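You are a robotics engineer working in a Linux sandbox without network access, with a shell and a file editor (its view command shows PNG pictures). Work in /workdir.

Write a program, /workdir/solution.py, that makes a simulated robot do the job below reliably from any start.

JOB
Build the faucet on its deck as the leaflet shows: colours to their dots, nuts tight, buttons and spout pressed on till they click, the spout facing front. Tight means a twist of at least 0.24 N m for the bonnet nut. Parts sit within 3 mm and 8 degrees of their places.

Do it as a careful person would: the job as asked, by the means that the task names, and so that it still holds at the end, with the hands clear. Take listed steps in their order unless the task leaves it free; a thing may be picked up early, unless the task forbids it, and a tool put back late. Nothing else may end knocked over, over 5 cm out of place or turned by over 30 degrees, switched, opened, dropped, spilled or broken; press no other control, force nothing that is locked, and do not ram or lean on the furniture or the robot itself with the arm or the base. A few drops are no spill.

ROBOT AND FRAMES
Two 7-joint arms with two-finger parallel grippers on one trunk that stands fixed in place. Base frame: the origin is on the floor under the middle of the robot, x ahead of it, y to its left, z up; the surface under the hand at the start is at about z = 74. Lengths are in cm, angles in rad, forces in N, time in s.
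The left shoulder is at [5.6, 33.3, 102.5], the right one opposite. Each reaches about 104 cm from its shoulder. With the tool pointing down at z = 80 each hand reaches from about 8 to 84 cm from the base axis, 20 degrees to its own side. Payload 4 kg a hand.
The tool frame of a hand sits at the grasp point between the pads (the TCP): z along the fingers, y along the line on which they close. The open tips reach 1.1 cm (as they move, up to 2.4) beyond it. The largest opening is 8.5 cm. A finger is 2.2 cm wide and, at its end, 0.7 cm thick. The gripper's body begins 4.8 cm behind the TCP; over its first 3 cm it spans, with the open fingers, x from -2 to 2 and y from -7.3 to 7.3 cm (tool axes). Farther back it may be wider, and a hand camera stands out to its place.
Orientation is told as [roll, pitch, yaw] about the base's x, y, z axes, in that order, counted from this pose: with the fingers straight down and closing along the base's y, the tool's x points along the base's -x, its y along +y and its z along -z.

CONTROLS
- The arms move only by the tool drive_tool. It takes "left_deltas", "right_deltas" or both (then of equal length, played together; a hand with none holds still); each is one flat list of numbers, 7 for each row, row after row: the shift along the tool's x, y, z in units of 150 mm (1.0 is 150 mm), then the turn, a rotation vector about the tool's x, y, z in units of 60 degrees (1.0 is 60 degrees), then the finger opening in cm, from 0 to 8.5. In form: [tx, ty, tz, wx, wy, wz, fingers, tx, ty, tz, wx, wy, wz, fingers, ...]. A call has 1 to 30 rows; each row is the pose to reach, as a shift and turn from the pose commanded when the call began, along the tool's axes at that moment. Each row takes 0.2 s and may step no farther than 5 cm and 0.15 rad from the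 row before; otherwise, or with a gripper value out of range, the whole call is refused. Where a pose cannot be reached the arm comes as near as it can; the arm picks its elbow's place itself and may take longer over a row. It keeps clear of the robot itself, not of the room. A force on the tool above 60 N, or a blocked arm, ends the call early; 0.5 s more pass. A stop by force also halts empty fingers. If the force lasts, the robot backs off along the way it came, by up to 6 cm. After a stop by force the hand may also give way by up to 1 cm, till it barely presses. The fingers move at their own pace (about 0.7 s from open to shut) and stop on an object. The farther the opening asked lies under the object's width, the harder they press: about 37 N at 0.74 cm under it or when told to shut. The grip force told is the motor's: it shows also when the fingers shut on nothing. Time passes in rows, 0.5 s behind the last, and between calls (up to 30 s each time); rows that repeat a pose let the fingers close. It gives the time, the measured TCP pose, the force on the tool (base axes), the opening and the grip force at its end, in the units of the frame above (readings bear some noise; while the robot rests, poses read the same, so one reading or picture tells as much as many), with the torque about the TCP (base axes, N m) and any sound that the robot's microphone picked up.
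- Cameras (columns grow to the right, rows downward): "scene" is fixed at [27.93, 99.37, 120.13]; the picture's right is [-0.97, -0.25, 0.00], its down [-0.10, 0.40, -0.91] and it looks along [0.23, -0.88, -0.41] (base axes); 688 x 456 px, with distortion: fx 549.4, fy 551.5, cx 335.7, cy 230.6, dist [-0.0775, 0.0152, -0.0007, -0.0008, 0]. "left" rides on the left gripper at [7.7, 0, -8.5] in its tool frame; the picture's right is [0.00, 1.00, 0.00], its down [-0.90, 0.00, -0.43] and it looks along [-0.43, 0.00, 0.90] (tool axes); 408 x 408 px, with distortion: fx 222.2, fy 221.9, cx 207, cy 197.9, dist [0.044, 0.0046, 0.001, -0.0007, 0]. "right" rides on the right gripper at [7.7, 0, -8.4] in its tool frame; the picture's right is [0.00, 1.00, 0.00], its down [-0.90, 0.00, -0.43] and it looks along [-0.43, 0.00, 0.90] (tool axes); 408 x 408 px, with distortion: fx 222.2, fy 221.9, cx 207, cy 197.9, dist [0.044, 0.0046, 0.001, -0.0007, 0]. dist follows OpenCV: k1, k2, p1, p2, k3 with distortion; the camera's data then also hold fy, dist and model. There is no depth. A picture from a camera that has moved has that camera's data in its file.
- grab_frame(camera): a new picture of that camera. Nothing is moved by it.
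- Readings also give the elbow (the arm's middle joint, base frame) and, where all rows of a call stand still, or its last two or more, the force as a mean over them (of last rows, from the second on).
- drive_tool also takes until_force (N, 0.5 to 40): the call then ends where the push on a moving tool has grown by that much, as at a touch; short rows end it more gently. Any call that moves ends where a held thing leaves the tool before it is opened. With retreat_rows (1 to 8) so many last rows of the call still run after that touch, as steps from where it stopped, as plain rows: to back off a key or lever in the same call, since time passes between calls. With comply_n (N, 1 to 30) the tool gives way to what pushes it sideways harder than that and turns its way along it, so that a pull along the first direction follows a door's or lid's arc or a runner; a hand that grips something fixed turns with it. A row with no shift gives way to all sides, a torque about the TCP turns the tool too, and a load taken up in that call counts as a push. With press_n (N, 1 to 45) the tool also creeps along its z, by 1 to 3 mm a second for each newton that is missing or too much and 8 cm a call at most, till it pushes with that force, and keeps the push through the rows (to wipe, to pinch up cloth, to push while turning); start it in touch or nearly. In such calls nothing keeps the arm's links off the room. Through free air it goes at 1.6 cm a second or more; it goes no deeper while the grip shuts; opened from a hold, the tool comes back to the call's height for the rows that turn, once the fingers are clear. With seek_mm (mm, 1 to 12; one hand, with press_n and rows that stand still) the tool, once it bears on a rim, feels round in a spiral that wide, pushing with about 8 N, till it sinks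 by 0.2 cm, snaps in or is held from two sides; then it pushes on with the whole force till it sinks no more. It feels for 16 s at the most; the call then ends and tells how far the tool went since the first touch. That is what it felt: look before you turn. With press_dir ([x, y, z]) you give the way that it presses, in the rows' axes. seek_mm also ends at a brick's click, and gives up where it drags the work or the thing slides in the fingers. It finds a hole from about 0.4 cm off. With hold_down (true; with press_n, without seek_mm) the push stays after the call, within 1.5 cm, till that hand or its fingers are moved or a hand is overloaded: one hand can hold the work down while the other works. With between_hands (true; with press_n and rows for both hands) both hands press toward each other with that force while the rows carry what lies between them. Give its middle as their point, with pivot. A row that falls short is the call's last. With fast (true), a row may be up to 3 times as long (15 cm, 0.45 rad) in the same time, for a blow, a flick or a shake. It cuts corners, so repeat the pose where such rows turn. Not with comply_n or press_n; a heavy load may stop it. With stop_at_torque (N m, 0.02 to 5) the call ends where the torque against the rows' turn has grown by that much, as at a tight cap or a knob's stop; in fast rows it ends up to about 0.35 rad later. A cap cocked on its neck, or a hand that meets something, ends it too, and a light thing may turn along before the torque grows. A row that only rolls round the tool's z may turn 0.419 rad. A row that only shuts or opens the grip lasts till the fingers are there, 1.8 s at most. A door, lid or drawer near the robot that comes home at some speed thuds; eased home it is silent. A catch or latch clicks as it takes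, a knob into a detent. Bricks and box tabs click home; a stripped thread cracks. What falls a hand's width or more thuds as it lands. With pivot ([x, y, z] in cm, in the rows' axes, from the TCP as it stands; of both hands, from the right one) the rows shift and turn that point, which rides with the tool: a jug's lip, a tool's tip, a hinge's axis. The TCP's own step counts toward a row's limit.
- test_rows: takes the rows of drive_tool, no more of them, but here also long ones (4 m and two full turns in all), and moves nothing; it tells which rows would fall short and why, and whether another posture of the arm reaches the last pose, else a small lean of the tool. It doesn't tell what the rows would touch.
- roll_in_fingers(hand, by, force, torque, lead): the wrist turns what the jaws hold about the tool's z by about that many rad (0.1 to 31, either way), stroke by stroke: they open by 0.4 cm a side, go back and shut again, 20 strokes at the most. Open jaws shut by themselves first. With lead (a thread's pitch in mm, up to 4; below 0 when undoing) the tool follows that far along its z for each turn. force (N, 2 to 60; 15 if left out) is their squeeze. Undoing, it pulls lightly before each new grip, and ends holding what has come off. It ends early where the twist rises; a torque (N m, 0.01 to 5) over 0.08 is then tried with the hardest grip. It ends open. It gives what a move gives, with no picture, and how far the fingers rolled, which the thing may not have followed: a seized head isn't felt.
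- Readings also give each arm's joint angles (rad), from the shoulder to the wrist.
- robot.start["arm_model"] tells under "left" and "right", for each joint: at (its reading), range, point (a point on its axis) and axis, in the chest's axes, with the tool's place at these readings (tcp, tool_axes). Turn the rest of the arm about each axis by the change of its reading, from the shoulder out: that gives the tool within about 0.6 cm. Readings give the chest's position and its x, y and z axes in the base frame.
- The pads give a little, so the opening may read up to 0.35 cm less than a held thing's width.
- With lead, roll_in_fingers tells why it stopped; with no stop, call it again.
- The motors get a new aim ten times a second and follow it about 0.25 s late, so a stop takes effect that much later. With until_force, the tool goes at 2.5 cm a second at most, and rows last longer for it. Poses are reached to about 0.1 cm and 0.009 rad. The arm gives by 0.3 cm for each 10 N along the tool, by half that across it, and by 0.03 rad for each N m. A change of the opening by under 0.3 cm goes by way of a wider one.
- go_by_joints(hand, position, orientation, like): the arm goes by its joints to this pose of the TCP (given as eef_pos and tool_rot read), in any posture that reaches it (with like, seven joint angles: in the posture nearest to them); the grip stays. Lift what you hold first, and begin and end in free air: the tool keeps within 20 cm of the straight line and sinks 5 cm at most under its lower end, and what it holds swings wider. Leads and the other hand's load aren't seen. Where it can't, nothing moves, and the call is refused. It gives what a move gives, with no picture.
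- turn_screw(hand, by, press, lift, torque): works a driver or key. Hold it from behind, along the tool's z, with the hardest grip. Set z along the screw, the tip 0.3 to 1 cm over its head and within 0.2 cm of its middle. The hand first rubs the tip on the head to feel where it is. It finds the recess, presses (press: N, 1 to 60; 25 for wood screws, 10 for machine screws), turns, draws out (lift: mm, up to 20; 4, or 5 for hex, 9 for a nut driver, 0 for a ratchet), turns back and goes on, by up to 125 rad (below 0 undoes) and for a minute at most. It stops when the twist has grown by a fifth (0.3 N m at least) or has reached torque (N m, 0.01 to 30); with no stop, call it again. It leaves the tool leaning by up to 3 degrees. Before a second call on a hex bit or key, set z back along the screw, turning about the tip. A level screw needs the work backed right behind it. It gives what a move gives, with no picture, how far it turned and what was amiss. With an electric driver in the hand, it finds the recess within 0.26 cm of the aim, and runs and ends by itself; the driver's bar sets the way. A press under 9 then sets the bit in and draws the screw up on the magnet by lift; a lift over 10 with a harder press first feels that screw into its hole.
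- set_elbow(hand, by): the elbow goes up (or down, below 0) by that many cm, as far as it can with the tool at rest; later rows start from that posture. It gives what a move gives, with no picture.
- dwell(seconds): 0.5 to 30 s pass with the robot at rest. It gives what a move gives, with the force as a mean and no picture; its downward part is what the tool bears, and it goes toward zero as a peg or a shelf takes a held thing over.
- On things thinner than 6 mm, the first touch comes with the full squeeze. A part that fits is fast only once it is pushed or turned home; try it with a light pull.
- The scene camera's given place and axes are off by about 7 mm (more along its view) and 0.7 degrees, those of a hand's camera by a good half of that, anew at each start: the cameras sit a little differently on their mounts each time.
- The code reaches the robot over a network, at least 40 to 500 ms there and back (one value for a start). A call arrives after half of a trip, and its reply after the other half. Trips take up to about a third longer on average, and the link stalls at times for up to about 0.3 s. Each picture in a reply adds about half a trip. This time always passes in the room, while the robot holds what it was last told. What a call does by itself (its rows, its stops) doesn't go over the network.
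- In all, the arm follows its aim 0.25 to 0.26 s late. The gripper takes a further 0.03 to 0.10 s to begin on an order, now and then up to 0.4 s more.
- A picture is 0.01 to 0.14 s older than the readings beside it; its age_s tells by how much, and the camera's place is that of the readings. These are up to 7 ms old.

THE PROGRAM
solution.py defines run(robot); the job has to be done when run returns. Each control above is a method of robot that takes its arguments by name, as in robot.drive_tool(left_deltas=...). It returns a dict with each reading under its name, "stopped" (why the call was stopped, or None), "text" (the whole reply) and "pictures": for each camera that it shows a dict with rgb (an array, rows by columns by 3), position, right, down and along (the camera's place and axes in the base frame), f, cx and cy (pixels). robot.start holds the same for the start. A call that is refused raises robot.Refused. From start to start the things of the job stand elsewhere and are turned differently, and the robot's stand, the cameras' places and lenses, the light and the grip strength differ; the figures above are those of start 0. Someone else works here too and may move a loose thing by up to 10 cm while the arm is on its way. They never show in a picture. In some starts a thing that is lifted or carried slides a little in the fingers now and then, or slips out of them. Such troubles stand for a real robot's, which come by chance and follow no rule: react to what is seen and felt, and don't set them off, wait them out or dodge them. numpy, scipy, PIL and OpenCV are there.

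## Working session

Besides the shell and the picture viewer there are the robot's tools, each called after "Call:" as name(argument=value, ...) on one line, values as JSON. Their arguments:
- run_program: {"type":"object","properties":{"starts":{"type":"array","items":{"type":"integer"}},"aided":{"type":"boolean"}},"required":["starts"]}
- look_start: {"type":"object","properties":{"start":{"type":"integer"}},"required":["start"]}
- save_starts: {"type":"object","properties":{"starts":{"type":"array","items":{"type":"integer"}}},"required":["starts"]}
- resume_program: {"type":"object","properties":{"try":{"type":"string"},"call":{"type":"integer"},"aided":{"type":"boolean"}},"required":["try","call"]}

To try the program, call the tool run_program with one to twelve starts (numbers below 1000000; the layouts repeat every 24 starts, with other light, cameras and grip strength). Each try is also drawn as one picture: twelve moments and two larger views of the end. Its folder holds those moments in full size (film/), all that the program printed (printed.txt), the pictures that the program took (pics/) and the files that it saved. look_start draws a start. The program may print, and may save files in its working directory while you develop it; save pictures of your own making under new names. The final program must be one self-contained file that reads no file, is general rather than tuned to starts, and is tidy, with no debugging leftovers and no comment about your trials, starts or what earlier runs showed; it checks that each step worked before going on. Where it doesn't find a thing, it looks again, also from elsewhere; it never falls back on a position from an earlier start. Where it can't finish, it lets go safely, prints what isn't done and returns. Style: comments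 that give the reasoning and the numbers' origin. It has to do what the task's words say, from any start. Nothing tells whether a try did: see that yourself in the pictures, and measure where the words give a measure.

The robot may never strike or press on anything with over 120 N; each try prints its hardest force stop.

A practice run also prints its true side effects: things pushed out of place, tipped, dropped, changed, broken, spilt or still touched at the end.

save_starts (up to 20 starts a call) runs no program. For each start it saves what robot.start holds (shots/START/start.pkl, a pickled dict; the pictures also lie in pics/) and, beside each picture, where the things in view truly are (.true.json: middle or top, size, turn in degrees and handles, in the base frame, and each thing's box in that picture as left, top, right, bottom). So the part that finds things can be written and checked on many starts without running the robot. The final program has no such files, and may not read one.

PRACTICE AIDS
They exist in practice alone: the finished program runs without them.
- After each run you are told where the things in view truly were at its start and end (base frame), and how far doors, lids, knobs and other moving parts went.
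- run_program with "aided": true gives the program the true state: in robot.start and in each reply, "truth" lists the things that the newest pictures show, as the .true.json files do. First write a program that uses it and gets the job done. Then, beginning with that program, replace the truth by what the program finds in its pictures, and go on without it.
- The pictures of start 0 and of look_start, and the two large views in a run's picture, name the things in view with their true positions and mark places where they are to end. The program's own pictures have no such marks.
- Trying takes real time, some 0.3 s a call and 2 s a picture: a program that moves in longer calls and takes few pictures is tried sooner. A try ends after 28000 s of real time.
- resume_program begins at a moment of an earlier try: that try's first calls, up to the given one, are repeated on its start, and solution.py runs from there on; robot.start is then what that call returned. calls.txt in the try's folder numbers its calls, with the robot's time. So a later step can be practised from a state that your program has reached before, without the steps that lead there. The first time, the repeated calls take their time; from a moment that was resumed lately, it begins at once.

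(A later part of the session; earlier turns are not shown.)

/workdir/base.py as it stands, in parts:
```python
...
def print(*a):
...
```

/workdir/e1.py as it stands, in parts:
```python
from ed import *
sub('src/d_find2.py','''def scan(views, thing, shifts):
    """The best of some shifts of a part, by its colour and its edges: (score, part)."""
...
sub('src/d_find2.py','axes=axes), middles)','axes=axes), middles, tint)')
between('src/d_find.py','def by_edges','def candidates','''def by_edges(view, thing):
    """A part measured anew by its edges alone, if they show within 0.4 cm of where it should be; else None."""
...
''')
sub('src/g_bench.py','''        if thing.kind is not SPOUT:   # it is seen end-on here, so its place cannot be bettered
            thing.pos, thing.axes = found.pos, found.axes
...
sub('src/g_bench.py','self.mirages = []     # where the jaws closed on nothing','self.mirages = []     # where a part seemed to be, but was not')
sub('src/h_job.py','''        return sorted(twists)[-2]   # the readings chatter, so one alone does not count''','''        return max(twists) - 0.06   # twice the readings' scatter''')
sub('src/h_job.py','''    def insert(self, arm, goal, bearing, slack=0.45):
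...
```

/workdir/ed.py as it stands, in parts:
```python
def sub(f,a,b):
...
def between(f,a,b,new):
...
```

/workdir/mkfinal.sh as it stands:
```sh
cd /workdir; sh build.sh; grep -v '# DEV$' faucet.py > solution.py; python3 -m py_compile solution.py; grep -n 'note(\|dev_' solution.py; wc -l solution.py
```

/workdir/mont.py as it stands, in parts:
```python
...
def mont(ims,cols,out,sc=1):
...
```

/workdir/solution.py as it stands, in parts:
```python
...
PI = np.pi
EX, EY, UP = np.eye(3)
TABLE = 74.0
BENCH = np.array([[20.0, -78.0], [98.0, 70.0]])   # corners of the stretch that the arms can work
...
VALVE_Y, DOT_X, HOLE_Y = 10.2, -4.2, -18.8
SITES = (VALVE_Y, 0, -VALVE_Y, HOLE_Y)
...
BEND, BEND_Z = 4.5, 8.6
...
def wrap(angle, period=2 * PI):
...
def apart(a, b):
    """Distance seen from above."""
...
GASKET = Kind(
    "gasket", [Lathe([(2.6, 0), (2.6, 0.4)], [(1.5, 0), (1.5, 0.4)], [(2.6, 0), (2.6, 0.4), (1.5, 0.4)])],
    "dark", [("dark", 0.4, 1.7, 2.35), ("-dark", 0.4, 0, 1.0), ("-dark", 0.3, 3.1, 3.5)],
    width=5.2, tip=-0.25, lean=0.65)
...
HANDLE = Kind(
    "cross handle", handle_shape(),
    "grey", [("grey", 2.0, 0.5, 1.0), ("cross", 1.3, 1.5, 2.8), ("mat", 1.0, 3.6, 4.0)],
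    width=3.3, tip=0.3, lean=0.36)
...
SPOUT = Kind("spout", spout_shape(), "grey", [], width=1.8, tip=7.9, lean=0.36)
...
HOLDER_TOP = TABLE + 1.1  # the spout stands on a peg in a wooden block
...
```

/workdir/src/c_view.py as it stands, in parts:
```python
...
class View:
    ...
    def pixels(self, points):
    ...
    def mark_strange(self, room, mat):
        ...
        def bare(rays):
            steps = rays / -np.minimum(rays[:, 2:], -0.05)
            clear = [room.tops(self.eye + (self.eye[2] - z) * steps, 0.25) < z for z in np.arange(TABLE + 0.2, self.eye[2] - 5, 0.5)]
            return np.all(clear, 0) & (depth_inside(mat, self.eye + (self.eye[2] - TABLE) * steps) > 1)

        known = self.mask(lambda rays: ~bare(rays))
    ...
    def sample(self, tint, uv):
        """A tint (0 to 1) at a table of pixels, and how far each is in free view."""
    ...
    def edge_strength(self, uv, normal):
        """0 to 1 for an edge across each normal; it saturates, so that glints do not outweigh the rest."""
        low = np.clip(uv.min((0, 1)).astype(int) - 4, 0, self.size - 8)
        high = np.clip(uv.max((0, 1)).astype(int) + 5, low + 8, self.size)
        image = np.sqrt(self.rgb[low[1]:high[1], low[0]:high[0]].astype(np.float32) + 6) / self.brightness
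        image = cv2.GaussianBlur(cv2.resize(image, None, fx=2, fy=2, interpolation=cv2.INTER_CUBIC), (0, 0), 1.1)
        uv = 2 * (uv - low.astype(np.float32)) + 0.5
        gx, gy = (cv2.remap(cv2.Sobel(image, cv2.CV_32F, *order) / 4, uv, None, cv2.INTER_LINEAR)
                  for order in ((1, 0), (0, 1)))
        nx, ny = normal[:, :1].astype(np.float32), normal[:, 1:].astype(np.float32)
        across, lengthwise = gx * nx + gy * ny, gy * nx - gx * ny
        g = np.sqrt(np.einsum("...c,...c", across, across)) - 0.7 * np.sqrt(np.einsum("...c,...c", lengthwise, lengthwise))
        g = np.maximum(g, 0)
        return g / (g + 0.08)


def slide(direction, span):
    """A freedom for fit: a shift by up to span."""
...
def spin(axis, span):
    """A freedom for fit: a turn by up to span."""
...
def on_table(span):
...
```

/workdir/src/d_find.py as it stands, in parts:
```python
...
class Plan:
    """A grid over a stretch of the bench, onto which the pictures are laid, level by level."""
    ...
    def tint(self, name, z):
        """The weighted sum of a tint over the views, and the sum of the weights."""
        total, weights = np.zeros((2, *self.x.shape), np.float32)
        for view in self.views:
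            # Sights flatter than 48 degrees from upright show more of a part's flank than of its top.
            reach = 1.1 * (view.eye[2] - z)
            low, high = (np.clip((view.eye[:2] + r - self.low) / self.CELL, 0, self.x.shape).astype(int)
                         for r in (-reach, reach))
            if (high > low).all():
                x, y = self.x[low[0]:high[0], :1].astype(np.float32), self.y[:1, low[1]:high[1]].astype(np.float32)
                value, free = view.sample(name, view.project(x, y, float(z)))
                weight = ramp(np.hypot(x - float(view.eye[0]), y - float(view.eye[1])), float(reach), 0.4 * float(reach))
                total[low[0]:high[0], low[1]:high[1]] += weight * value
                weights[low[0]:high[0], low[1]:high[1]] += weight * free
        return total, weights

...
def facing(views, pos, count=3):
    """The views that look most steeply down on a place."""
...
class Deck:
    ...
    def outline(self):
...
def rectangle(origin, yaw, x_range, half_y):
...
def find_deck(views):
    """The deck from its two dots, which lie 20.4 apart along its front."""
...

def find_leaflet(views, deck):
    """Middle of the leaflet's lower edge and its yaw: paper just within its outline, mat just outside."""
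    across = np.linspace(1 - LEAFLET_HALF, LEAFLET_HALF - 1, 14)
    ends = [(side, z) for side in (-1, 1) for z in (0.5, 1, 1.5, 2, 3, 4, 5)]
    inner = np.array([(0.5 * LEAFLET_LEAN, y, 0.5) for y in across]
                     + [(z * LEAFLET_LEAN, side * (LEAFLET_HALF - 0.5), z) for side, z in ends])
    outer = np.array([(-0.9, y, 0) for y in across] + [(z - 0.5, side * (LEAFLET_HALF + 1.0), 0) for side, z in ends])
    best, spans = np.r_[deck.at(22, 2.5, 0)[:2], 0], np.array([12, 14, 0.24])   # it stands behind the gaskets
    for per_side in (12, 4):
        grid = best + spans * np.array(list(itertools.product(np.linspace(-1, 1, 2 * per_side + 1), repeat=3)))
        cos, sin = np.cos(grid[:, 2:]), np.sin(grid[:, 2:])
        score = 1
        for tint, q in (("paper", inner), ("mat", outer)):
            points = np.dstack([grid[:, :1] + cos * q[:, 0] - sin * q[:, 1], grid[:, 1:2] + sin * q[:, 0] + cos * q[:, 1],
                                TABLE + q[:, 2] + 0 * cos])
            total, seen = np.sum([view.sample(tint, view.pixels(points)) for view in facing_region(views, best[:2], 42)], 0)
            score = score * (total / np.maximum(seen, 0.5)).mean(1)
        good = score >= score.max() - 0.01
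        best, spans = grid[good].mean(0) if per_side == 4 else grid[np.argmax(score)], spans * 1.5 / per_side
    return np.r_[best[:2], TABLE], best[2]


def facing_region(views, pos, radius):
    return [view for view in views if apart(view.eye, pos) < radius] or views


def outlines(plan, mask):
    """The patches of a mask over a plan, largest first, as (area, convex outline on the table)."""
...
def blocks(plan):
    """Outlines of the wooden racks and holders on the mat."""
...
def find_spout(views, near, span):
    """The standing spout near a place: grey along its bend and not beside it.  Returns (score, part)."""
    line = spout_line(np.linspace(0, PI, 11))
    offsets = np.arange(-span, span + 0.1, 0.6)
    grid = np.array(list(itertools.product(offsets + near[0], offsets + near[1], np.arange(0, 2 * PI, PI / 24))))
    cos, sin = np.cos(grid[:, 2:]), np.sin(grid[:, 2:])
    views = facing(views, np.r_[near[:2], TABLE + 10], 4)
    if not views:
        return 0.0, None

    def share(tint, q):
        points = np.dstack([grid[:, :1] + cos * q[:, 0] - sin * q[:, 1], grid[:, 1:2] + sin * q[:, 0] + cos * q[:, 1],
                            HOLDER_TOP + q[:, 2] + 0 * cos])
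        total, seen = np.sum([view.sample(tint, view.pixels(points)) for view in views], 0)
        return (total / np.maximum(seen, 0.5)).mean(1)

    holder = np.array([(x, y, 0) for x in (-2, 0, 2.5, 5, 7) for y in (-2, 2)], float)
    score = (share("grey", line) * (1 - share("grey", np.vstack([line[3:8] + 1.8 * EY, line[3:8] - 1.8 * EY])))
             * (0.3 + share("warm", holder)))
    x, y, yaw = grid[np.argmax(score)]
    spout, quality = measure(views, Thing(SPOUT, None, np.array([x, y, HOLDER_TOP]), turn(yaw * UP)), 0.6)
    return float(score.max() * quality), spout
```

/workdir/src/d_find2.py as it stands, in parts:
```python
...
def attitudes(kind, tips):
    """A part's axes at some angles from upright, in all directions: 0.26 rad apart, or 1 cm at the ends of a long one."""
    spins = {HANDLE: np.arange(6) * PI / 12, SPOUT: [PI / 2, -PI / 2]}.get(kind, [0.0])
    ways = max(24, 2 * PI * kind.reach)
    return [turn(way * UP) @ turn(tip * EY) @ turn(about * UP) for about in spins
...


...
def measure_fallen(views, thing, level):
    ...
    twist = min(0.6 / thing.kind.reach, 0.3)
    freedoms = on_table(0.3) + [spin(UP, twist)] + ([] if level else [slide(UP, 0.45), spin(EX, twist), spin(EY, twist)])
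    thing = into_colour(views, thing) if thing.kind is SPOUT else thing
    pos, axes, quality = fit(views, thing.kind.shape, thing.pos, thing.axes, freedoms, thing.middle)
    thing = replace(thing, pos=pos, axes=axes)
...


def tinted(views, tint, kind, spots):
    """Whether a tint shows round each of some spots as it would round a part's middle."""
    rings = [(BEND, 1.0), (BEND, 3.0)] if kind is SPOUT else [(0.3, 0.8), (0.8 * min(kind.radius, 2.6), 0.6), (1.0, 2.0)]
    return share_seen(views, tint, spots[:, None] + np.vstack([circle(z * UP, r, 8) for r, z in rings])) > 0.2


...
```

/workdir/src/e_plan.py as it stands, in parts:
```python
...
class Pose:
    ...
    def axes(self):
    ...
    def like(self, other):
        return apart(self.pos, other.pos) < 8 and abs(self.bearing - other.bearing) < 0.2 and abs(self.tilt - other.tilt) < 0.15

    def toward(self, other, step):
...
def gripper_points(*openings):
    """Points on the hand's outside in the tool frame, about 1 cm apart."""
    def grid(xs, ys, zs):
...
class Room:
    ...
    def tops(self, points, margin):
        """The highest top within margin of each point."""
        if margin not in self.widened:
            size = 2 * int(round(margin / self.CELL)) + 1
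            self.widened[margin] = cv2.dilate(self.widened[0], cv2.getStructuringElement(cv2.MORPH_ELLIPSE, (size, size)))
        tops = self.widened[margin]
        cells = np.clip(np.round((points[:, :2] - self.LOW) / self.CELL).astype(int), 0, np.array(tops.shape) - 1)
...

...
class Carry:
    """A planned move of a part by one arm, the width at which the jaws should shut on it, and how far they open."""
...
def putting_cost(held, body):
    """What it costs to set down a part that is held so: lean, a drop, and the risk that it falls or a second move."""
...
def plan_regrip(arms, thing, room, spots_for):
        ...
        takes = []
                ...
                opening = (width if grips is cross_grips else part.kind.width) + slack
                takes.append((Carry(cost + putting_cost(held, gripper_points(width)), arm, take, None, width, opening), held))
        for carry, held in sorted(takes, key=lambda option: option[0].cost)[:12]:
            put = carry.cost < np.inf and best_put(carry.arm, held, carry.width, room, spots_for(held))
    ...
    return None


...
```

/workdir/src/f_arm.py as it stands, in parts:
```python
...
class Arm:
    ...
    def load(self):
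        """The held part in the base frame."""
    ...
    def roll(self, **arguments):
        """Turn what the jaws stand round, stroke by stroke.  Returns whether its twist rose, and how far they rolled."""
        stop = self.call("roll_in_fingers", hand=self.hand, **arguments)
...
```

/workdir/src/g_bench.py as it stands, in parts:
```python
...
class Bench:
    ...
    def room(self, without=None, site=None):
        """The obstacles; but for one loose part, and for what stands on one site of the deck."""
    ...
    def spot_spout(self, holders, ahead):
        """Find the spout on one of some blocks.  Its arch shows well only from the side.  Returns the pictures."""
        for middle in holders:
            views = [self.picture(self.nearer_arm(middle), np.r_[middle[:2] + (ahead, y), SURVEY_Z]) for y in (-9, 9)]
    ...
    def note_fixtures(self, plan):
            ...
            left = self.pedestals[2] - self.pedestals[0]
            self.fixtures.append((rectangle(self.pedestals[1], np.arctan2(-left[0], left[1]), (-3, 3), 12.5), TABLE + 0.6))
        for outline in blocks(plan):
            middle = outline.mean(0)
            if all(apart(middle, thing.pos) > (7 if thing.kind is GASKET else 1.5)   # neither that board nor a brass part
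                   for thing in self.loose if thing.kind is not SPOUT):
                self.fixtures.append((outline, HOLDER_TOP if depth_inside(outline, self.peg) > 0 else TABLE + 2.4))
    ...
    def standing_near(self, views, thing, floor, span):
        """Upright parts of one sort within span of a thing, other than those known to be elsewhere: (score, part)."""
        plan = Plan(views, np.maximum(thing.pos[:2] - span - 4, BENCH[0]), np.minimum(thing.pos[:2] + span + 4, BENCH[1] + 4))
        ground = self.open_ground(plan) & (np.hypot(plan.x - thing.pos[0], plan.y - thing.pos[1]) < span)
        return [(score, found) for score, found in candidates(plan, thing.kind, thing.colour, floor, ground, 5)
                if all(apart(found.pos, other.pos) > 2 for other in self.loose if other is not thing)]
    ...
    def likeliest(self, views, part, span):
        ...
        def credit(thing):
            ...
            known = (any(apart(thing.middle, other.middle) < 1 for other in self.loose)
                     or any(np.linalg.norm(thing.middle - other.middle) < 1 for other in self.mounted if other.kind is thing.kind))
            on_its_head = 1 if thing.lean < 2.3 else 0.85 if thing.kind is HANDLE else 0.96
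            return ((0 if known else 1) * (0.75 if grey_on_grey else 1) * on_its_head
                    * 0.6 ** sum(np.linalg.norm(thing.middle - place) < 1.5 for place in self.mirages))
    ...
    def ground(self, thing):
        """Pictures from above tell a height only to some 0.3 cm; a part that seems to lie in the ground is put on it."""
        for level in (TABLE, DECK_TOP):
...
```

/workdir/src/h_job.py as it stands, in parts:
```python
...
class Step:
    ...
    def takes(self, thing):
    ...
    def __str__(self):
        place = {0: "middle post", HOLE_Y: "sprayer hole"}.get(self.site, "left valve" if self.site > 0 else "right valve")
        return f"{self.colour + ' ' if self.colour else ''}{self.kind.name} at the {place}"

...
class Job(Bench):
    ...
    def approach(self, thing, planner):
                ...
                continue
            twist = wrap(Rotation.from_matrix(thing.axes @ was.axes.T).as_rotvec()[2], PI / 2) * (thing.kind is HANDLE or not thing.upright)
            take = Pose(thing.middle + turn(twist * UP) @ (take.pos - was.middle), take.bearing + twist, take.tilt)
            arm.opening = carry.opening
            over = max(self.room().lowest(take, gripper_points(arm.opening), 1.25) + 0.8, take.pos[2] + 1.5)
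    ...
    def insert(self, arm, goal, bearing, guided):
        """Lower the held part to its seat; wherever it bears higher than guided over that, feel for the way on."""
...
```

```bash
cd /workdir; cat > /tmp/e.py <<'EOF'
import sys; sys.path.insert(0,'/workdir')
from ed import *
sub('src/c_view.py','''            clear = [room.tops(self.eye + (self.eye[2] - z) * steps, 0.25) < z for z in np.arange(TABLE + 0.2, self.eye[2] - 5, 0.5)]
''','''            clear = [room.tops(self.eye + (self.eye[2] - z) * steps, 0.25) < z
                     for z in np.arange(TABLE + 0.2, self.eye[2] - 5, 0.5)]
''')
sub('src/c_view.py','''        across, lengthwise = gx * nx + gy * ny, gy * nx - gx * ny
        g = np.sqrt(np.einsum("...c,...c", across, across)) - 0.7 * np.sqrt(np.einsum("...c,...c", lengthwise, lengthwise))
        g = np.maximum(g, 0)
''','''        across, lengthwise = (np.sqrt(np.einsum("...c,...c", g, g)) for g in (gx * nx + gy * ny, gy * nx - gx * ny))
        g = np.maximum(across - 0.7 * lengthwise, 0)
''')
sub('src/d_find.py','''            reach = 1.1 * (view.eye[2] - z)
''','''            reach = float(1.1 * (view.eye[2] - z))
''')
sub('src/d_find.py','''float(reach), 0.4 * float(reach))''','''reach, 0.4 * reach)''')
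sub('src/d_find.py','''        cos, sin = np.cos(grid[:, 2:]), np.sin(grid[:, 2:])
        score = 1
        for tint, q in (("paper", inner), ("mat", outer)):
            points = np.dstack([grid[:, :1] + cos * q[:, 0] - sin * q[:, 1], grid[:, 1:2] + sin * q[:, 0] + cos * q[:, 1],
                                TABLE + q[:, 2] + 0 * cos])
            total, seen = np.sum([view.sample(tint, view.pixels(points)) for view in facing_region(views, best[:2], 42)], 0)
            score = score * (total / np.maximum(seen, 0.5)).mean(1)
''','''        near = [view for view in views if apart(view.eye, best) < 42] or views
        score = share_placed(near, "paper", inner, grid, TABLE) * share_placed(near, "mat", outer, grid, TABLE)
''')
sub('src/d_find.py','''def facing_region(views, pos, radius):
    return [view for view in views if apart(view.eye, pos) < radius] or views


''','')
sub('src/d_find.py','''def find_leaflet(views, deck):''','''def share_placed(views, tint, points, grid, floor):
    """The share of some points that show a tint, with their frame at each (x, y, yaw) of a grid."""
    (x, y, z), cos, sin = points.T, np.cos(grid[:, 2:]), np.sin(grid[:, 2:])
    placed = np.dstack([grid[:, :1] + cos * x - sin * y, grid[:, 1:2] + sin * x + cos * y, floor + z + 0 * cos])
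    total, seen = np.sum([view.sample(tint, view.pixels(placed)) for view in views], 0)
    return (total / np.maximum(seen, 0.5)).mean(1)


def find_leaflet(views, deck):''')
between('src/d_find.py','''    cos, sin = np.cos(grid[:, 2:]), np.sin(grid[:, 2:])
    views = facing(views, np.r_[near''','''    x, y, yaw = grid[np.argmax(score)]''','''    views = facing(views, np.r_[near[:2], TABLE + 10], 4)
    if not views:
        return 0.0, None
    aside = np.vstack([line[3:8] + 1.8 * EY, line[3:8] - 1.8 * EY])
    holder = np.array([(x, y, 0) for x in (-2, 0, 2.5, 5, 7) for y in (-2, 2)], float)
    along, beside, under = (share_placed(views, tint, points, grid, HOLDER_TOP)
                            for tint, points in (("grey", line), ("grey", aside), ("warm", holder)))
    score = along * (1 - beside) * (0.3 + under)
''')
sub('src/d_find2.py','''"""A part's axes at some angles from upright, in all directions: 0.26 rad apart, or 1 cm at the ends of a long one."""''','''"""A part's axes at some angles from upright, all round: 0.26 rad apart, or 1 cm at the ends of a long one."""''')
sub('src/d_find2.py','''    freedoms = on_table(0.3) + [spin(UP, twist)] + ([] if level else [slide(UP, 0.45), spin(EX, twist), spin(EY, twist)])
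''','''    freedoms = on_table(0.3) + [spin(UP, twist)]
    freedoms += [] if level else [slide(UP, 0.45), spin(EX, twist), spin(EY, twist)]
''')
sub('src/d_find2.py','''    rings = [(BEND, 1.0), (BEND, 3.0)] if kind is SPOUT else [(0.3, 0.8), (0.8 * min(kind.radius, 2.6), 0.6), (1.0, 2.0)]
''','''    rim = 0.8 * min(kind.radius, 2.6)
    rings = [(BEND, 1.0), (BEND, 3.0)] if kind is SPOUT else [(0.3, 0.8), (rim, 0.6), (1.0, 2.0)]
''')
sub('src/e_plan.py','''        return apart(self.pos, other.pos) < 8 and abs(self.bearing - other.bearing) < 0.2 and abs(self.tilt - other.tilt) < 0.15
''','''        return (apart(self.pos, other.pos) < 8 and abs(self.bearing - other.bearing) < 0.2
                and abs(self.tilt - other.tilt) < 0.15)
''')
sub('src/e_plan.py','''            size = 2 * int(round(margin / self.CELL)) + 1
            self.widened[margin] = cv2.dilate(self.widened[0], cv2.getStructuringElement(cv2.MORPH_ELLIPSE, (size, size)))
''','''            disc = cv2.getStructuringElement(cv2.MORPH_ELLIPSE, (2 * int(round(margin / self.CELL)) + 1,) * 2)
            self.widened[margin] = cv2.dilate(self.widened[0], disc)
''')
sub('src/e_plan.py','''                takes.append((Carry(cost + putting_cost(held, gripper_points(width)), arm, take, None, width, opening), held))
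''','''                cost += putting_cost(held, gripper_points(width))
                takes.append((Carry(cost, arm, take, None, width, opening), held))
''')
sub('src/f_arm.py','''Returns whether its twist rose, and how far they rolled."""''','''Returns whether its twist rose, and the angle."""''')
sub('src/g_bench.py','''            self.fixtures.append((rectangle(self.pedestals[1], np.arctan2(-left[0], left[1]), (-3, 3), 12.5), TABLE + 0.6))
''','''            board = rectangle(self.pedestals[1], np.arctan2(-left[0], left[1]), (-3, 3), 12.5)
            self.fixtures.append((board, TABLE + 0.6))
''')
sub('src/g_bench.py','''            middle = outline.mean(0)
            if all(apart(middle, thing.pos) > (7 if thing.kind is GASKET else 1.5)   # neither that board nor a brass part
''','''            # Neither that board counts, nor a brass part that looks like wood.
            if all(apart(outline.mean(0), thing.pos) > (7 if thing.kind is GASKET else 1.5)
''')
sub('src/g_bench.py','''        plan = Plan(views, np.maximum(thing.pos[:2] - span - 4, BENCH[0]), np.minimum(thing.pos[:2] + span + 4, BENCH[1] + 4))
''','''        plan = Plan(views, np.maximum(thing.pos[:2] - span - 4, BENCH[0]),
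                    np.minimum(thing.pos[:2] + span + 4, BENCH[1] + 4))
''')
sub('src/g_bench.py','''                     or any(np.linalg.norm(thing.middle - other.middle) < 1 for other in self.mounted if other.kind is thing.kind))
''','''                     or any(np.linalg.norm(thing.middle - other.middle) < 1
                            for other in self.mounted if other.kind is thing.kind))
''')
sub('src/g_bench.py','''"""Pictures from above tell a height only to some 0.3 cm; a part that seems to lie in the ground is put on it."""''','''"""Pictures from above tell a height only to some 0.3 cm; a part that seems sunk in the ground is put on it."""''')
sub('src/h_job.py','''        place = {0: "middle post", HOLE_Y: "sprayer hole"}.get(self.site, "left valve" if self.site > 0 else "right valve")
''','''        place = dict(zip(SITES, ("left valve", "middle post", "right valve", "sprayer hole")))[self.site]
''')
sub('src/h_job.py','''            twist = wrap(Rotation.from_matrix(thing.axes @ was.axes.T).as_rotvec()[2], PI / 2) * (thing.kind is HANDLE or not thing.upright)
''','''            twist = wrap(Rotation.from_matrix(thing.axes @ was.axes.T).as_rotvec()[2], PI / 2)
            twist *= thing.kind is HANDLE or not thing.upright   # round parts that stand are taken from any side
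''')
sub('src/g_bench.py','''        """Find the spout on one of some blocks.  Its arch shows well only from the side.  Returns the pictures."""
''','''        """Find the spout on one of some blocks, from ahead of each (or from before it).  Returns the pictures.

        Its arch shows well only from the side.
        """
''')
EOF
python3 /tmp/e.py; sh mkfinal.sh; awk 'length>120{print FNR": "$0}' solution.py; export OMP_NUM_THREADS=1; cat > t_quick.py <<'EOF'
from replay import *
V=load('runs/020_start15',45); deck=find_deck(V[:20]); print(deck); print(find_leaflet(V[:20],deck))
print(find_spout(V[20:22],np.array([66,-50,74.]),5.4))
EOF
python3 t_quick.py; grep -m3 "leaflet\|spout \[" runs/020_start15/log.txt | cut -c1-250
```

```text
2100 solution.py
Deck(pos=array([58.3 , -5.92, 77.4 ]), yaw=np.float64(-0.02940328820400442), sides={'red': 1, 'blue': -1})
(array([79.74, -6.84, 74.  ]), np.float64(-0.045))
(0.0, None)
  96.7 #47 spout [ 79.9 -52.2  74. ] 0.2978201401883875 (array([ 81.82, -52.29,  75.1 ]), np.float64(-3.1286240579409608), array([ 0.03, -0.  ,  1.  ]))
 146.2 #66 leaflet (array([79.74, -6.75, 74.  ]), np.float64(-0.04928571428571428)) fixtures [(array([ 81.16, -52.87]), array([ 82.36, -51.67]), 78.6), (array([ 57.8, -45.2]), array([ 62.6, -31.6]), 76.4), (array([ 74.4, -55.4]), array([ 84.8, -49.2]
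 935.5 #420 plan spout [ 81.76 -52.27  75.1 ] right 2.05 Pose(pos=array([ 81.06, -52.27,  85.66]), bearing=np.float64(0.0037217926918044764), tilt=0.36) Pose(pos=array([57.66, -5.89, 90.76]), bearing=np.float64(-0.026090954239030406), tilt=0.36)
```

Call:
run_program(starts=[100,101,102,103])

```text
start 100: the program ran to its end; ended at 1104 s after 454 calls; force stops 0; side effects: none; picture: runs/024_start100/film.png
truly, at the start (base frame, cm): faucet display deck middle [56.8, -11.8, 78.7], turned -89.0 degrees; base gasket middle [69.0, 0.5, 75.6], turned -91.0 degrees; base gasket middle [68.8, -8.3, 75.6], turned -91.0 degrees; base gasket middle [68.6, -17.1, 75.6], turned -91.0 degrees; red cartridge middle [47.2, 4.7, 77.6], turned -132.0 degrees; valve cover middle [64.9, 42.8, 76.3], turned -159.0 degrees; cross handle middle [82.2, -50.5, 75.0], turned 148.0 degrees; blue cartridge middle [44.5, 28.0, 77.6], turned 31.0 degrees; valve cover middle [73.0, 18.6, 76.3], turned -97.0 degrees; cross handle middle [74.5, -40.7, 75.0], turned -6.0 degrees; spout flange middle [38.5, -26.9, 74.7], turned -22.0 degrees; swivel bush middle [45.0, -41.1, 75.0], turned 19.0 degrees; sprayer collar middle [67.9, -30.6, 75.5], turned -133.0 degrees; side sprayer middle [47.4, -60.2, 79.4], turned 42.0 degrees; bonnet nut middle [62.1, 26.0, 74.8], turned 69.0 degrees; red index button middle [69.9, 26.7, 74.7], turned 73.0 degrees
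truly, at the end (base frame, cm): faucet display deck middle [56.8, -11.8, 78.7], turned -89.0 degrees; base gasket middle [56.8, -18.0, 77.6], turned -88.0 degrees; base gasket middle [56.4, 2.4, 77.6], turned -94.0 degrees; base gasket middle [56.7, -7.7, 77.6], turned -78.0 degrees; valve cover middle [56.5, 2.4, 80.1], turned 161.0 degrees; cross handle middle [56.9, -18.0, 83.5], turned -179.0 degrees; valve cover middle [56.9, -17.9, 80.1], turned -130.0 degrees; cross handle middle [56.5, 2.5, 83.5], turned 91.0 degrees; spout flange middle [56.7, -7.7, 78.5], turned 8.0 degrees; swivel bush middle [56.7, -7.7, 79.2], turned 68.0 degrees; sprayer collar middle [57.2, -26.5, 77.1], turned 170.0 degrees; side sprayer middle [57.2, -26.4, 81.6], turned 82.0 degrees; red index button middle [56.5, 2.4, 85.2], turned 63.0 degrees; blue index button middle [56.9, -18.0, 85.2], turned 105.0 degrees; gooseneck spout middle [52.4, -7.9, 87.3], turned -88.0 degrees; sprayer holder middle [55.0, -38.5, 75.0], turned -90.0 degrees
The faucet is built.

start 101: the program ran to its end; ended at 1986 s after 723 calls; force stops 0; side effects: none; picture: runs/024_start101/film.png
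truly, at the start (base frame, cm): faucet display deck middle [57.7, -8.2, 78.7], turned -86.0 degrees; base gasket middle [71.0, -3.3, 75.6], turned -89.0 degrees; base gasket middle [71.1, -12.1, 75.6], turned -89.0 degrees; base gasket middle [71.2, -20.9, 75.6], turned -89.0 degrees; red cartridge middle [72.9, 37.8, 77.6], turned -163.0 degrees; valve cover middle [38.5, 18.5, 76.3], turned -39.0 degrees; cross handle middle [42.0, -30.7, 75.0], turned -79.0 degrees; blue cartridge middle [69.5, 5.5, 77.6], turned 13.0 degrees; valve cover middle [75.1, 26.7, 76.3], turned 76.0 degrees; cross handle middle [89.0, -38.6, 75.0], turned -108.0 degrees; spout flange middle [65.6, -33.5, 74.7], turned -121.0 degrees; swivel bush middle [63.2, -60.0, 75.0], turned -2.0 degrees; sprayer collar middle [87.8, -48.3, 75.5], turned 0.0 degrees; side sprayer middle [75.2, -40.4, 79.4], turned -28.0 degrees; bonnet nut middle [72.4, 18.8, 74.8], turned 123.0 degrees; red index button middle [68.1, 34.7, 74.7], turned 82.0 degrees
truly, at the end (base frame, cm): faucet display deck middle [57.7, -8.2, 78.7], turned -86.0 degrees; base gasket middle [58.1, -14.5, 77.6], turned -109.0 degrees; base gasket middle [57.4, -4.2, 77.6], turned -93.0 degrees; base gasket middle [56.7, 5.9, 77.6], turned -93.0 degrees; valve cover middle [56.6, 5.9, 80.1], turned -43.0 degrees; cross handle middle [56.7, 5.9, 83.5], turned -85.0 degrees; valve cover middle [58.2, -14.4, 80.1], turned 39.0 degrees; cross handle middle [58.2, -14.4, 83.5], turned -176.0 degrees; spout flange middle [57.4, -4.3, 78.5], turned -92.0 degrees; swivel bush middle [57.4, -4.3, 79.2], turned -92.0 degrees; sprayer collar middle [58.7, -23.0, 77.1], turned 0.0 degrees; side sprayer middle [58.8, -23.0, 81.6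], turned -12.0 degrees; red index button middle [56.7, 5.9, 85.2], turned 52.0 degrees; blue index button middle [58.1, -14.4, 85.2], turned 35.0 degrees; gooseneck spout middle [53.1, -4.6, 87.3], turned -86.0 degrees; sprayer holder middle [55.0, -38.5, 75.0], turned -90.0 degrees
red cartridge at the left valve: the part left the fingers
cross handle at the left valve: the part left the fingers
swivel bush at the middle post: the part left the fingers
sprayer collar at the sprayer hole: the part left the fingers
The faucet is built.

start 102: the program ran to its end; ended at 1245 s after 470 calls; force stops 0; side effects: none; picture: runs/024_start102/film.png
truly, at the start (base frame, cm): faucet display deck middle [55.0, -8.0, 78.7], turned -83.0 degrees; base gasket middle [69.4, -4.1, 75.6], turned -82.0 degrees; base gasket middle [70.6, -12.8, 75.6], turned -82.0 degrees; base gasket middle [71.7, -21.6, 75.6], turned -82.0 degrees; red cartridge middle [63.9, 18.1, 77.6], turned -18.0 degrees; valve cover middle [78.4, 22.8, 76.3], turned -90.0 degrees; cross handle middle [70.5, -35.0, 75.0], turned -90.0 degrees; blue cartridge middle [42.3, 17.4, 77.6], turned -105.0 degrees; valve cover middle [51.3, 34.1, 76.3], turned -8.0 degrees; cross handle middle [76.3, -46.4, 75.0], turned 12.0 degrees; spout flange middle [62.9, -32.7, 74.7], turned 5.0 degrees; swivel bush middle [82.0, -35.8, 75.0], turned 83.0 degrees; sprayer collar middle [41.3, -31.4, 75.5], turned 71.0 degrees; side sprayer middle [46.3, -52.2, 79.4], turned -70.0 degrees; bonnet nut middle [66.8, 24.9, 74.8], turned 105.0 degrees; red index button middle [70.2, 19.9, 74.7], turned 106.0 degrees
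truly, at the end (base frame, cm): faucet display deck middle [55.0, -8.0, 78.7], turned -83.0 degrees; base gasket middle [55.8, -14.1, 77.6], turned -70.0 degrees; base gasket middle [54.5, -4.0, 77.6], turned -62.0 degrees; valve cover middle [55.7, -14.1, 80.1], turned -119.0 degrees; cross handle middle [55.8, -14.2, 83.5], turned 97.0 degrees; spout flange middle [54.5, -4.0, 78.5], turned 5.0 degrees; sprayer collar middle [56.9, -22.7, 77.1], turned 19.0 degrees; side sprayer middle [56.9, -22.7, 81.6], turned -34.0 degrees; blue index button middle [55.8, -14.2, 85.2], turned 62.0 degrees; gooseneck spout middle [50.2, -4.7, 87.3], turned -81.0 degrees; sprayer holder middle [55.0, -38.5, 75.0], turned -90.0 degrees; spout holder middle [65.0, -52.2, 76.3], turned -109.0 degrees; cartridge holder middle [55.0, 21.5, 74.8], turned -90.0 degrees
cross handle at the left valve: the part left the fingers
The faucet is built.

start 103: the program ran to its end; ended at 1143 s after 444 calls; force stops 0; side effects: none; picture: runs/024_start103/film.png
truly, at the start (base frame, cm): faucet display deck middle [58.1, -2.0, 78.7], turned -89.0 degrees; base gasket middle [70.8, 6.4, 75.6], turned -96.0 degrees; base gasket middle [69.9, -2.4, 75.6], turned -96.0 degrees; base gasket middle [69.1, -11.2, 75.6], turned -96.0 degrees; red cartridge middle [43.8, 12.8, 77.6], turned 20.0 degrees; valve cover middle [70.9, 26.5, 76.3], turned -125.0 degrees; cross handle middle [32.3, -33.9, 75.0], turned -114.0 degrees; blue cartridge middle [46.1, 41.4, 77.6], turned -174.0 degrees; valve cover middle [80.9, 32.4, 76.3], turned -105.0 degrees; cross handle middle [68.3, -37.8, 75.0], turned -26.0 degrees; spout flange middle [52.1, -46.1, 74.7], turned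 -83.0 degrees; swivel bush middle [47.4, -8.4, 75.0], turned 27.0 degrees; sprayer collar middle [69.6, -23.5, 75.5], turned -59.0 degrees; side sprayer middle [81.9, -32.8, 79.4], turned 162.0 degrees; bonnet nut middle [50.5, 36.1, 74.8], turned 174.0 degrees; red index button middle [60.2, 28.5, 74.7], turned 62.0 degrees
truly, at the end (base frame, cm): faucet display deck middle [58.1, -2.0, 78.7], turned -89.0 degrees; base gasket middle [58.0, 12.1, 77.6], turned -110.0 degrees; base gasket middle [58.2, -8.2, 77.6], turned -81.0 degrees; base gasket middle [58.1, 1.9, 77.6], turned -81.0 degrees; valve cover middle [58.0, 12.3, 80.1], turned -141.0 degrees; cross handle middle [58.0, 12.1, 83.5], turned -179.0 degrees; valve cover middle [58.1, -8.3, 80.1], turned -118.0 degrees; cross handle middle [58.2, -8.3, 83.5], turned -89.0 degrees; spout flange middle [58.0, 1.9, 78.5], turned -63.0 degrees; swivel bush middle [58.0, 2.0, 79.2], turned 45.0 degrees; sprayer collar middle [58.4, -16.9, 77.1], turned -4.0 degrees; side sprayer middle [58.4, -16.9, 81.6], turned -176.0 degrees; red index button middle [58.0, 12.2, 85.2], turned 60.0 degrees; blue index button middle [58.3, -8.2, 85.2], turned -116.0 degrees; gooseneck spout middle [53.8, 2.0, 87.3], turned -90.0 degrees; sprayer holder middle [55.0, -33.5, 75.0], turned -90.0 degrees
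valve cover at the right valve: the part left the fingers
The faucet is built.
```

```bash
cd /workdir; ls runs | tail -5; ls runs/024_start101 runs/024_start101/film; cat runs/024_start101/printed.txt; head -c 1500 runs/024_start101/calls.txt; cp solution.py fallback_024.py
```

```text
023_start2
024_start100
024_start101
024_start102
024_start103
runs/024_start101:
calls.txt
film
film.png
pics
printed.txt
solution.py

runs/024_start101/film:
00_0s.png
01_45s.png
02_117s.png
03_188s.png
04_267s.png
05_378s.png
06_659s.png
07_979s.png
08_1216s.png
09_1432s.png
10_1767s.png
11_1986s.png
red cartridge at the left valve: the part left the fingers
cross handle at the left valve: the part left the fingers
swivel bush at the middle post: the part left the fingers
sprayer collar at the sprayer hole: the part left the fingers
The faucet is built.
1 7.8 s go_by_joints
2 14.6 s go_by_joints
3 17.6 s drive_tool
4 18.0 s grab_frame
5 21.6 s drive_tool
6 21.9 s grab_frame
7 25.6 s drive_tool
8 25.9 s grab_frame
9 29.3 s drive_tool
10 29.6 s grab_frame
11 33.3 s drive_tool
12 33.6 s grab_frame
13 37.2 s drive_tool
14 37.5 s grab_frame
15 41.1 s drive_tool
16 41.5 s grab_frame
17 45.1 s drive_tool
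18 45.4 s grab_frame
19 49.0 s drive_tool
20 49.4 s grab_frame
21 55.2 s drive_tool
22 59.1 s drive_tool
23 59.4 s grab_frame
24 63.0 s drive_tool
25 63.3 s grab_frame
26 66.9 s drive_tool
27 67.3 s grab_frame
28 70.9 s drive_tool
29 71.3 s grab_frame
30 74.7 s drive_tool
31 75.0 s grab_frame
32 78.7 s drive_tool
33 79.0 s grab_frame
34 82.6 s drive_tool
35 82.9 s grab_frame
36 86.5 s drive_tool
37 86.8 s grab_frame
38 90.5 s drive_tool
39 90.8 s grab_frame
40 94.4 s drive_tool
41 94.8 s grab_frame
42 98.4 s drive_tool
43 98.7 s grab_frame
44 107.4 s drive_tool
45 107.8 s grab_frame
46 111.2 s drive_tool
47 111.5 s grab_frame
48 116.8 s drive_tool
49 123.1 s drive_tool
50 123.4 s grab_frame
51 126.1 s drive_tool
52 126.4 s grab_frame
53 130.8 s drive_tool
54 131.2 s grab_frame
55 137.2 s drive_tool
56 137.5 s grab_frame
57 144.6 s drive_tool
58 150.2 s drive_tool
59 150.6 s grab_frame
60 154.0 s drive_tool
61 154.3 s grab_frame
62 159.5 s drive_tool
63 159.8 s grab_frame
64 165.8 s drive_tool
65 166.2 s grab_frame
66 188.2 s drive_tool
67 188.6 s grab_frame
68 190.9 s drive_tool
69 191.3 s grab_frame
70 193.4 s drive_tool
71 194.8 
```

View /workdir/runs/024_start101/film.png

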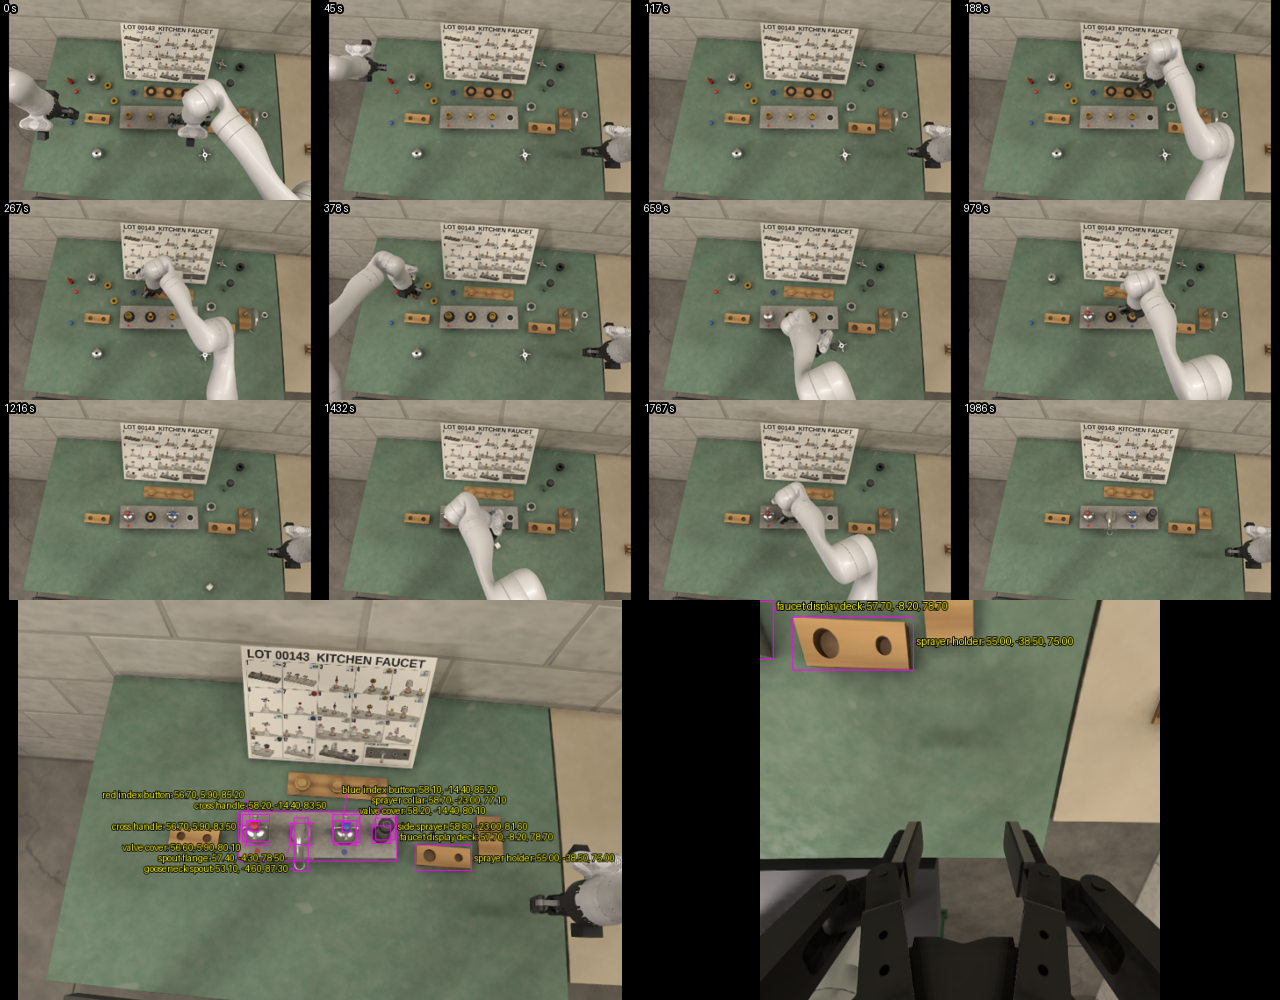

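View /workdir/runs/024_start102/film.png

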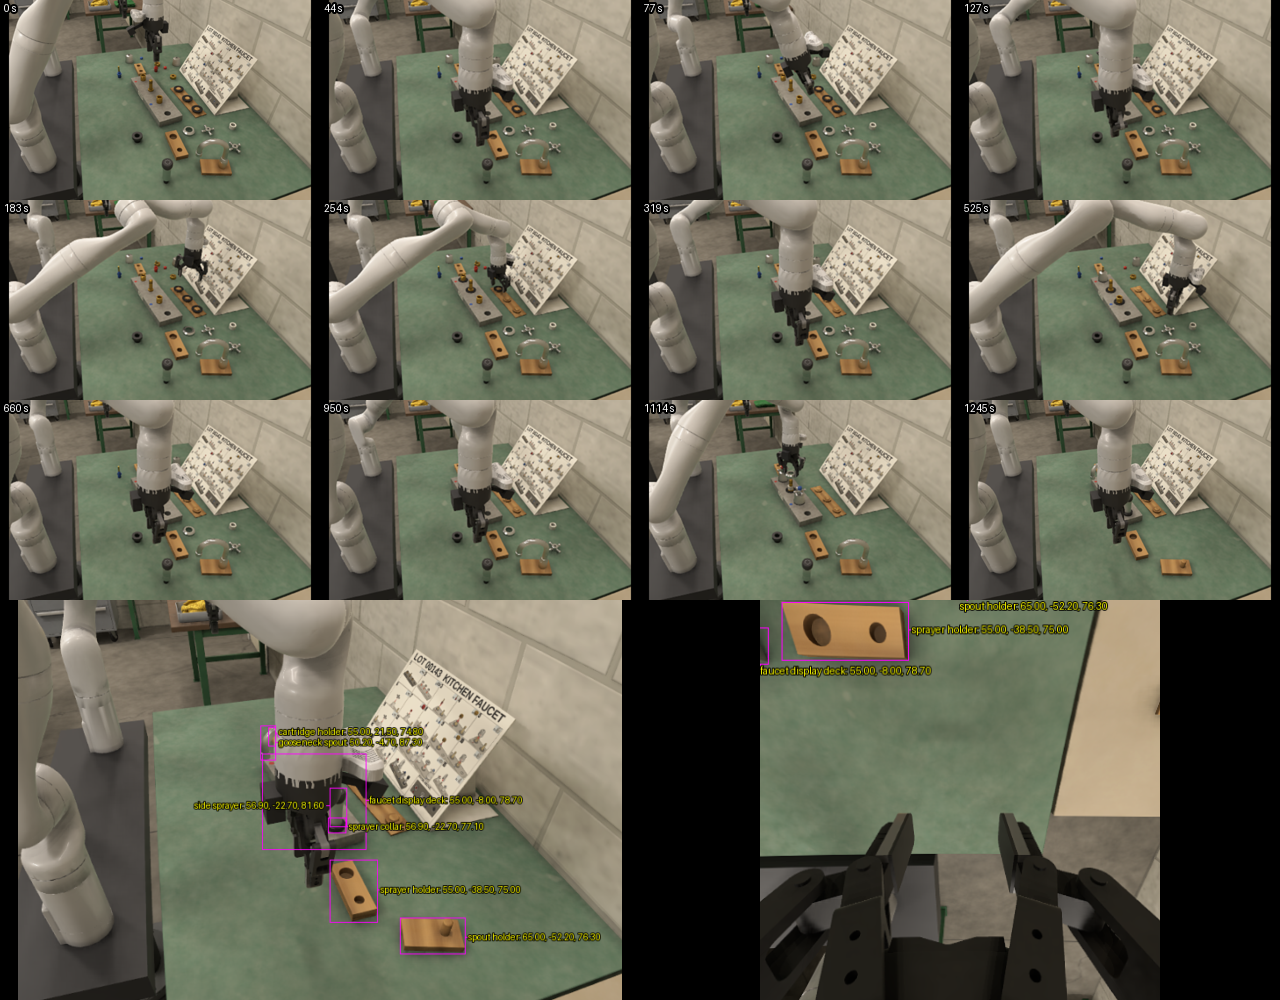

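```bash
cd /workdir; ls runs/024_start102/pics | tail -24; cat mont.py | head -20; cat ev.sh; cat summ.py
```

```text
452_right.json
452_right.png
454_right.json
454_right.png
468_right.json
468_right.png
470_right.json
470_right.png
472_right.json
472_right.png
488_right.json
488_right.png
490_right.json
490_right.png
492_right.json
492_right.png
502_right.json
502_right.png
504_right.json
504_right.png
506_right.json
506_right.png
520_right.json
520_right.png
import cv2,numpy as np,pickle,sys
def mont(ims,cols,out,sc=1):
    ims=[cv2.resize(i,None,fx=sc,fy=sc,interpolation=cv2.INTER_CUBIC) for i in ims]
    H=max(i.shape[0] for i in ims);W=max(i.shape[1] for i in ims)
    ims=[cv2.copyMakeBorder(i,0,H-i.shape[0],0,W-i.shape[1],0) for i in ims]
    while len(ims)%cols: ims.append(np.zeros_like(ims[0]))
    cv2.imwrite(out,np.vstack([np.hstack(ims[i:i+cols]) for i in range(0,len(ims),cols)]))
def ld(run,n): return pickle.load(open(f'{run}/{n}.pkl','rb'))
grep -h "PRINT\|#[0-9]* !\|#[0-9]* grip \|#[0-9]* drag \|CRASH" runs/$1/log.txt | sed 's/^ *[0-9.]* //; s/array//g; s/np.float64//g; s/  */ /g' | cut -c1-${2:-130}
import sys,re,glob
def summ(d,full=False):
    out=[];seeks=[]
    for l in open(d+'/log.txt'):
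        l=l.rstrip().replace('array','').replace('np.float64','')
        m=re.match(r' *([\d.]+) #(\d+) (.*)',l)
        if not m: out.append(l); continue
        t,n,s=m.groups(); keep=False
        if s.startswith(('PRINT','CRASH','!')): keep=True
        if s.startswith('missing') and s!='missing []': keep=True
        if s.startswith('END'): keep=True
        if s.startswith('calibration'): keep=float(s.split()[1])>0.12; s=s[:20]
        if s.startswith('twist'): keep=len(s.split())>14
        if s.startswith('edges'): keep=float(re.search(r' (\d\.\d+) \[',s).group(1))<0.3 or max(abs(float(x)) for x in re.search(r'\[(.*?)\]',s).group(1).split())>0.35
        if s.startswith('sight'):
            v=re.search(r'\[(.*?)\]',s); sc=float(re.search(r' (2\.5|12) ([\d.]+)',s).group(2))
            keep=sc<0.3 or not v or max(abs(float(x)) for x in v.group(1).split())>0.4
        if s.startswith('held'):
            a=float(re.search(r'across (\S+)',s).group(1)); v=re.search(r'true \[\(+\[(.*?)\]\), (\d+)',s)
            keep=bool(v and (max(abs(float(x)) for x in v.group(1).split(','))>0.3 or int(v.group(2))>6))
        if s.startswith('after'):
            v=re.search(r'true \[\(+\[(.*?)\]\), (\d+)',s); keep=bool(v and (max(abs(float(x)) for x in v.group(1).split(','))>0.25 or int(v.group(2))>2))
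        if s.startswith('plan'): keep=False
        if s.startswith('  .'):
            if 'seek_mm' in s: seeks.append(n)
            keep=bool(re.search(r"thud|pop|crack|reach|block|above 60|left the tool",s))
            s=re.sub(r' j \[.*?\]','',s)
        if s.startswith('roll'): keep=float(s.split()[1])>22
        if keep: out.append(f'{t} #{n} {s[:230]}')
    print('==',d,'seeks',len(seeks)); print('\n'.join(out))
for a in sys.argv[1:]:
    for d in sorted(glob.glob(f'runs/{a}*'),key=lambda d:int(d.split('start')[1])): summ(d)
```

```bash
cd /workdir; cat > lastpics.py <<'EOF'
import sys,glob,cv2
from mont import mont
ims=[]
for run in sys.argv[1:]:
    for d in sorted(glob.glob(f'runs/{run}*')):
        for h in('left','right'):
            f=sorted(glob.glob(f'{d}/pics/*_{h}.png'),key=lambda f:int(f.split('/')[-1].split('_')[0]))[-1]
            im=cv2.imread(f); cv2.putText(im,d[5:]+' '+h,(4,14),0,0.5,(0,255,255)); ims.append(im)
mont(ims,4,'v/a.png')
EOF
python3 lastpics.py 024
```

```text
(no output)
```

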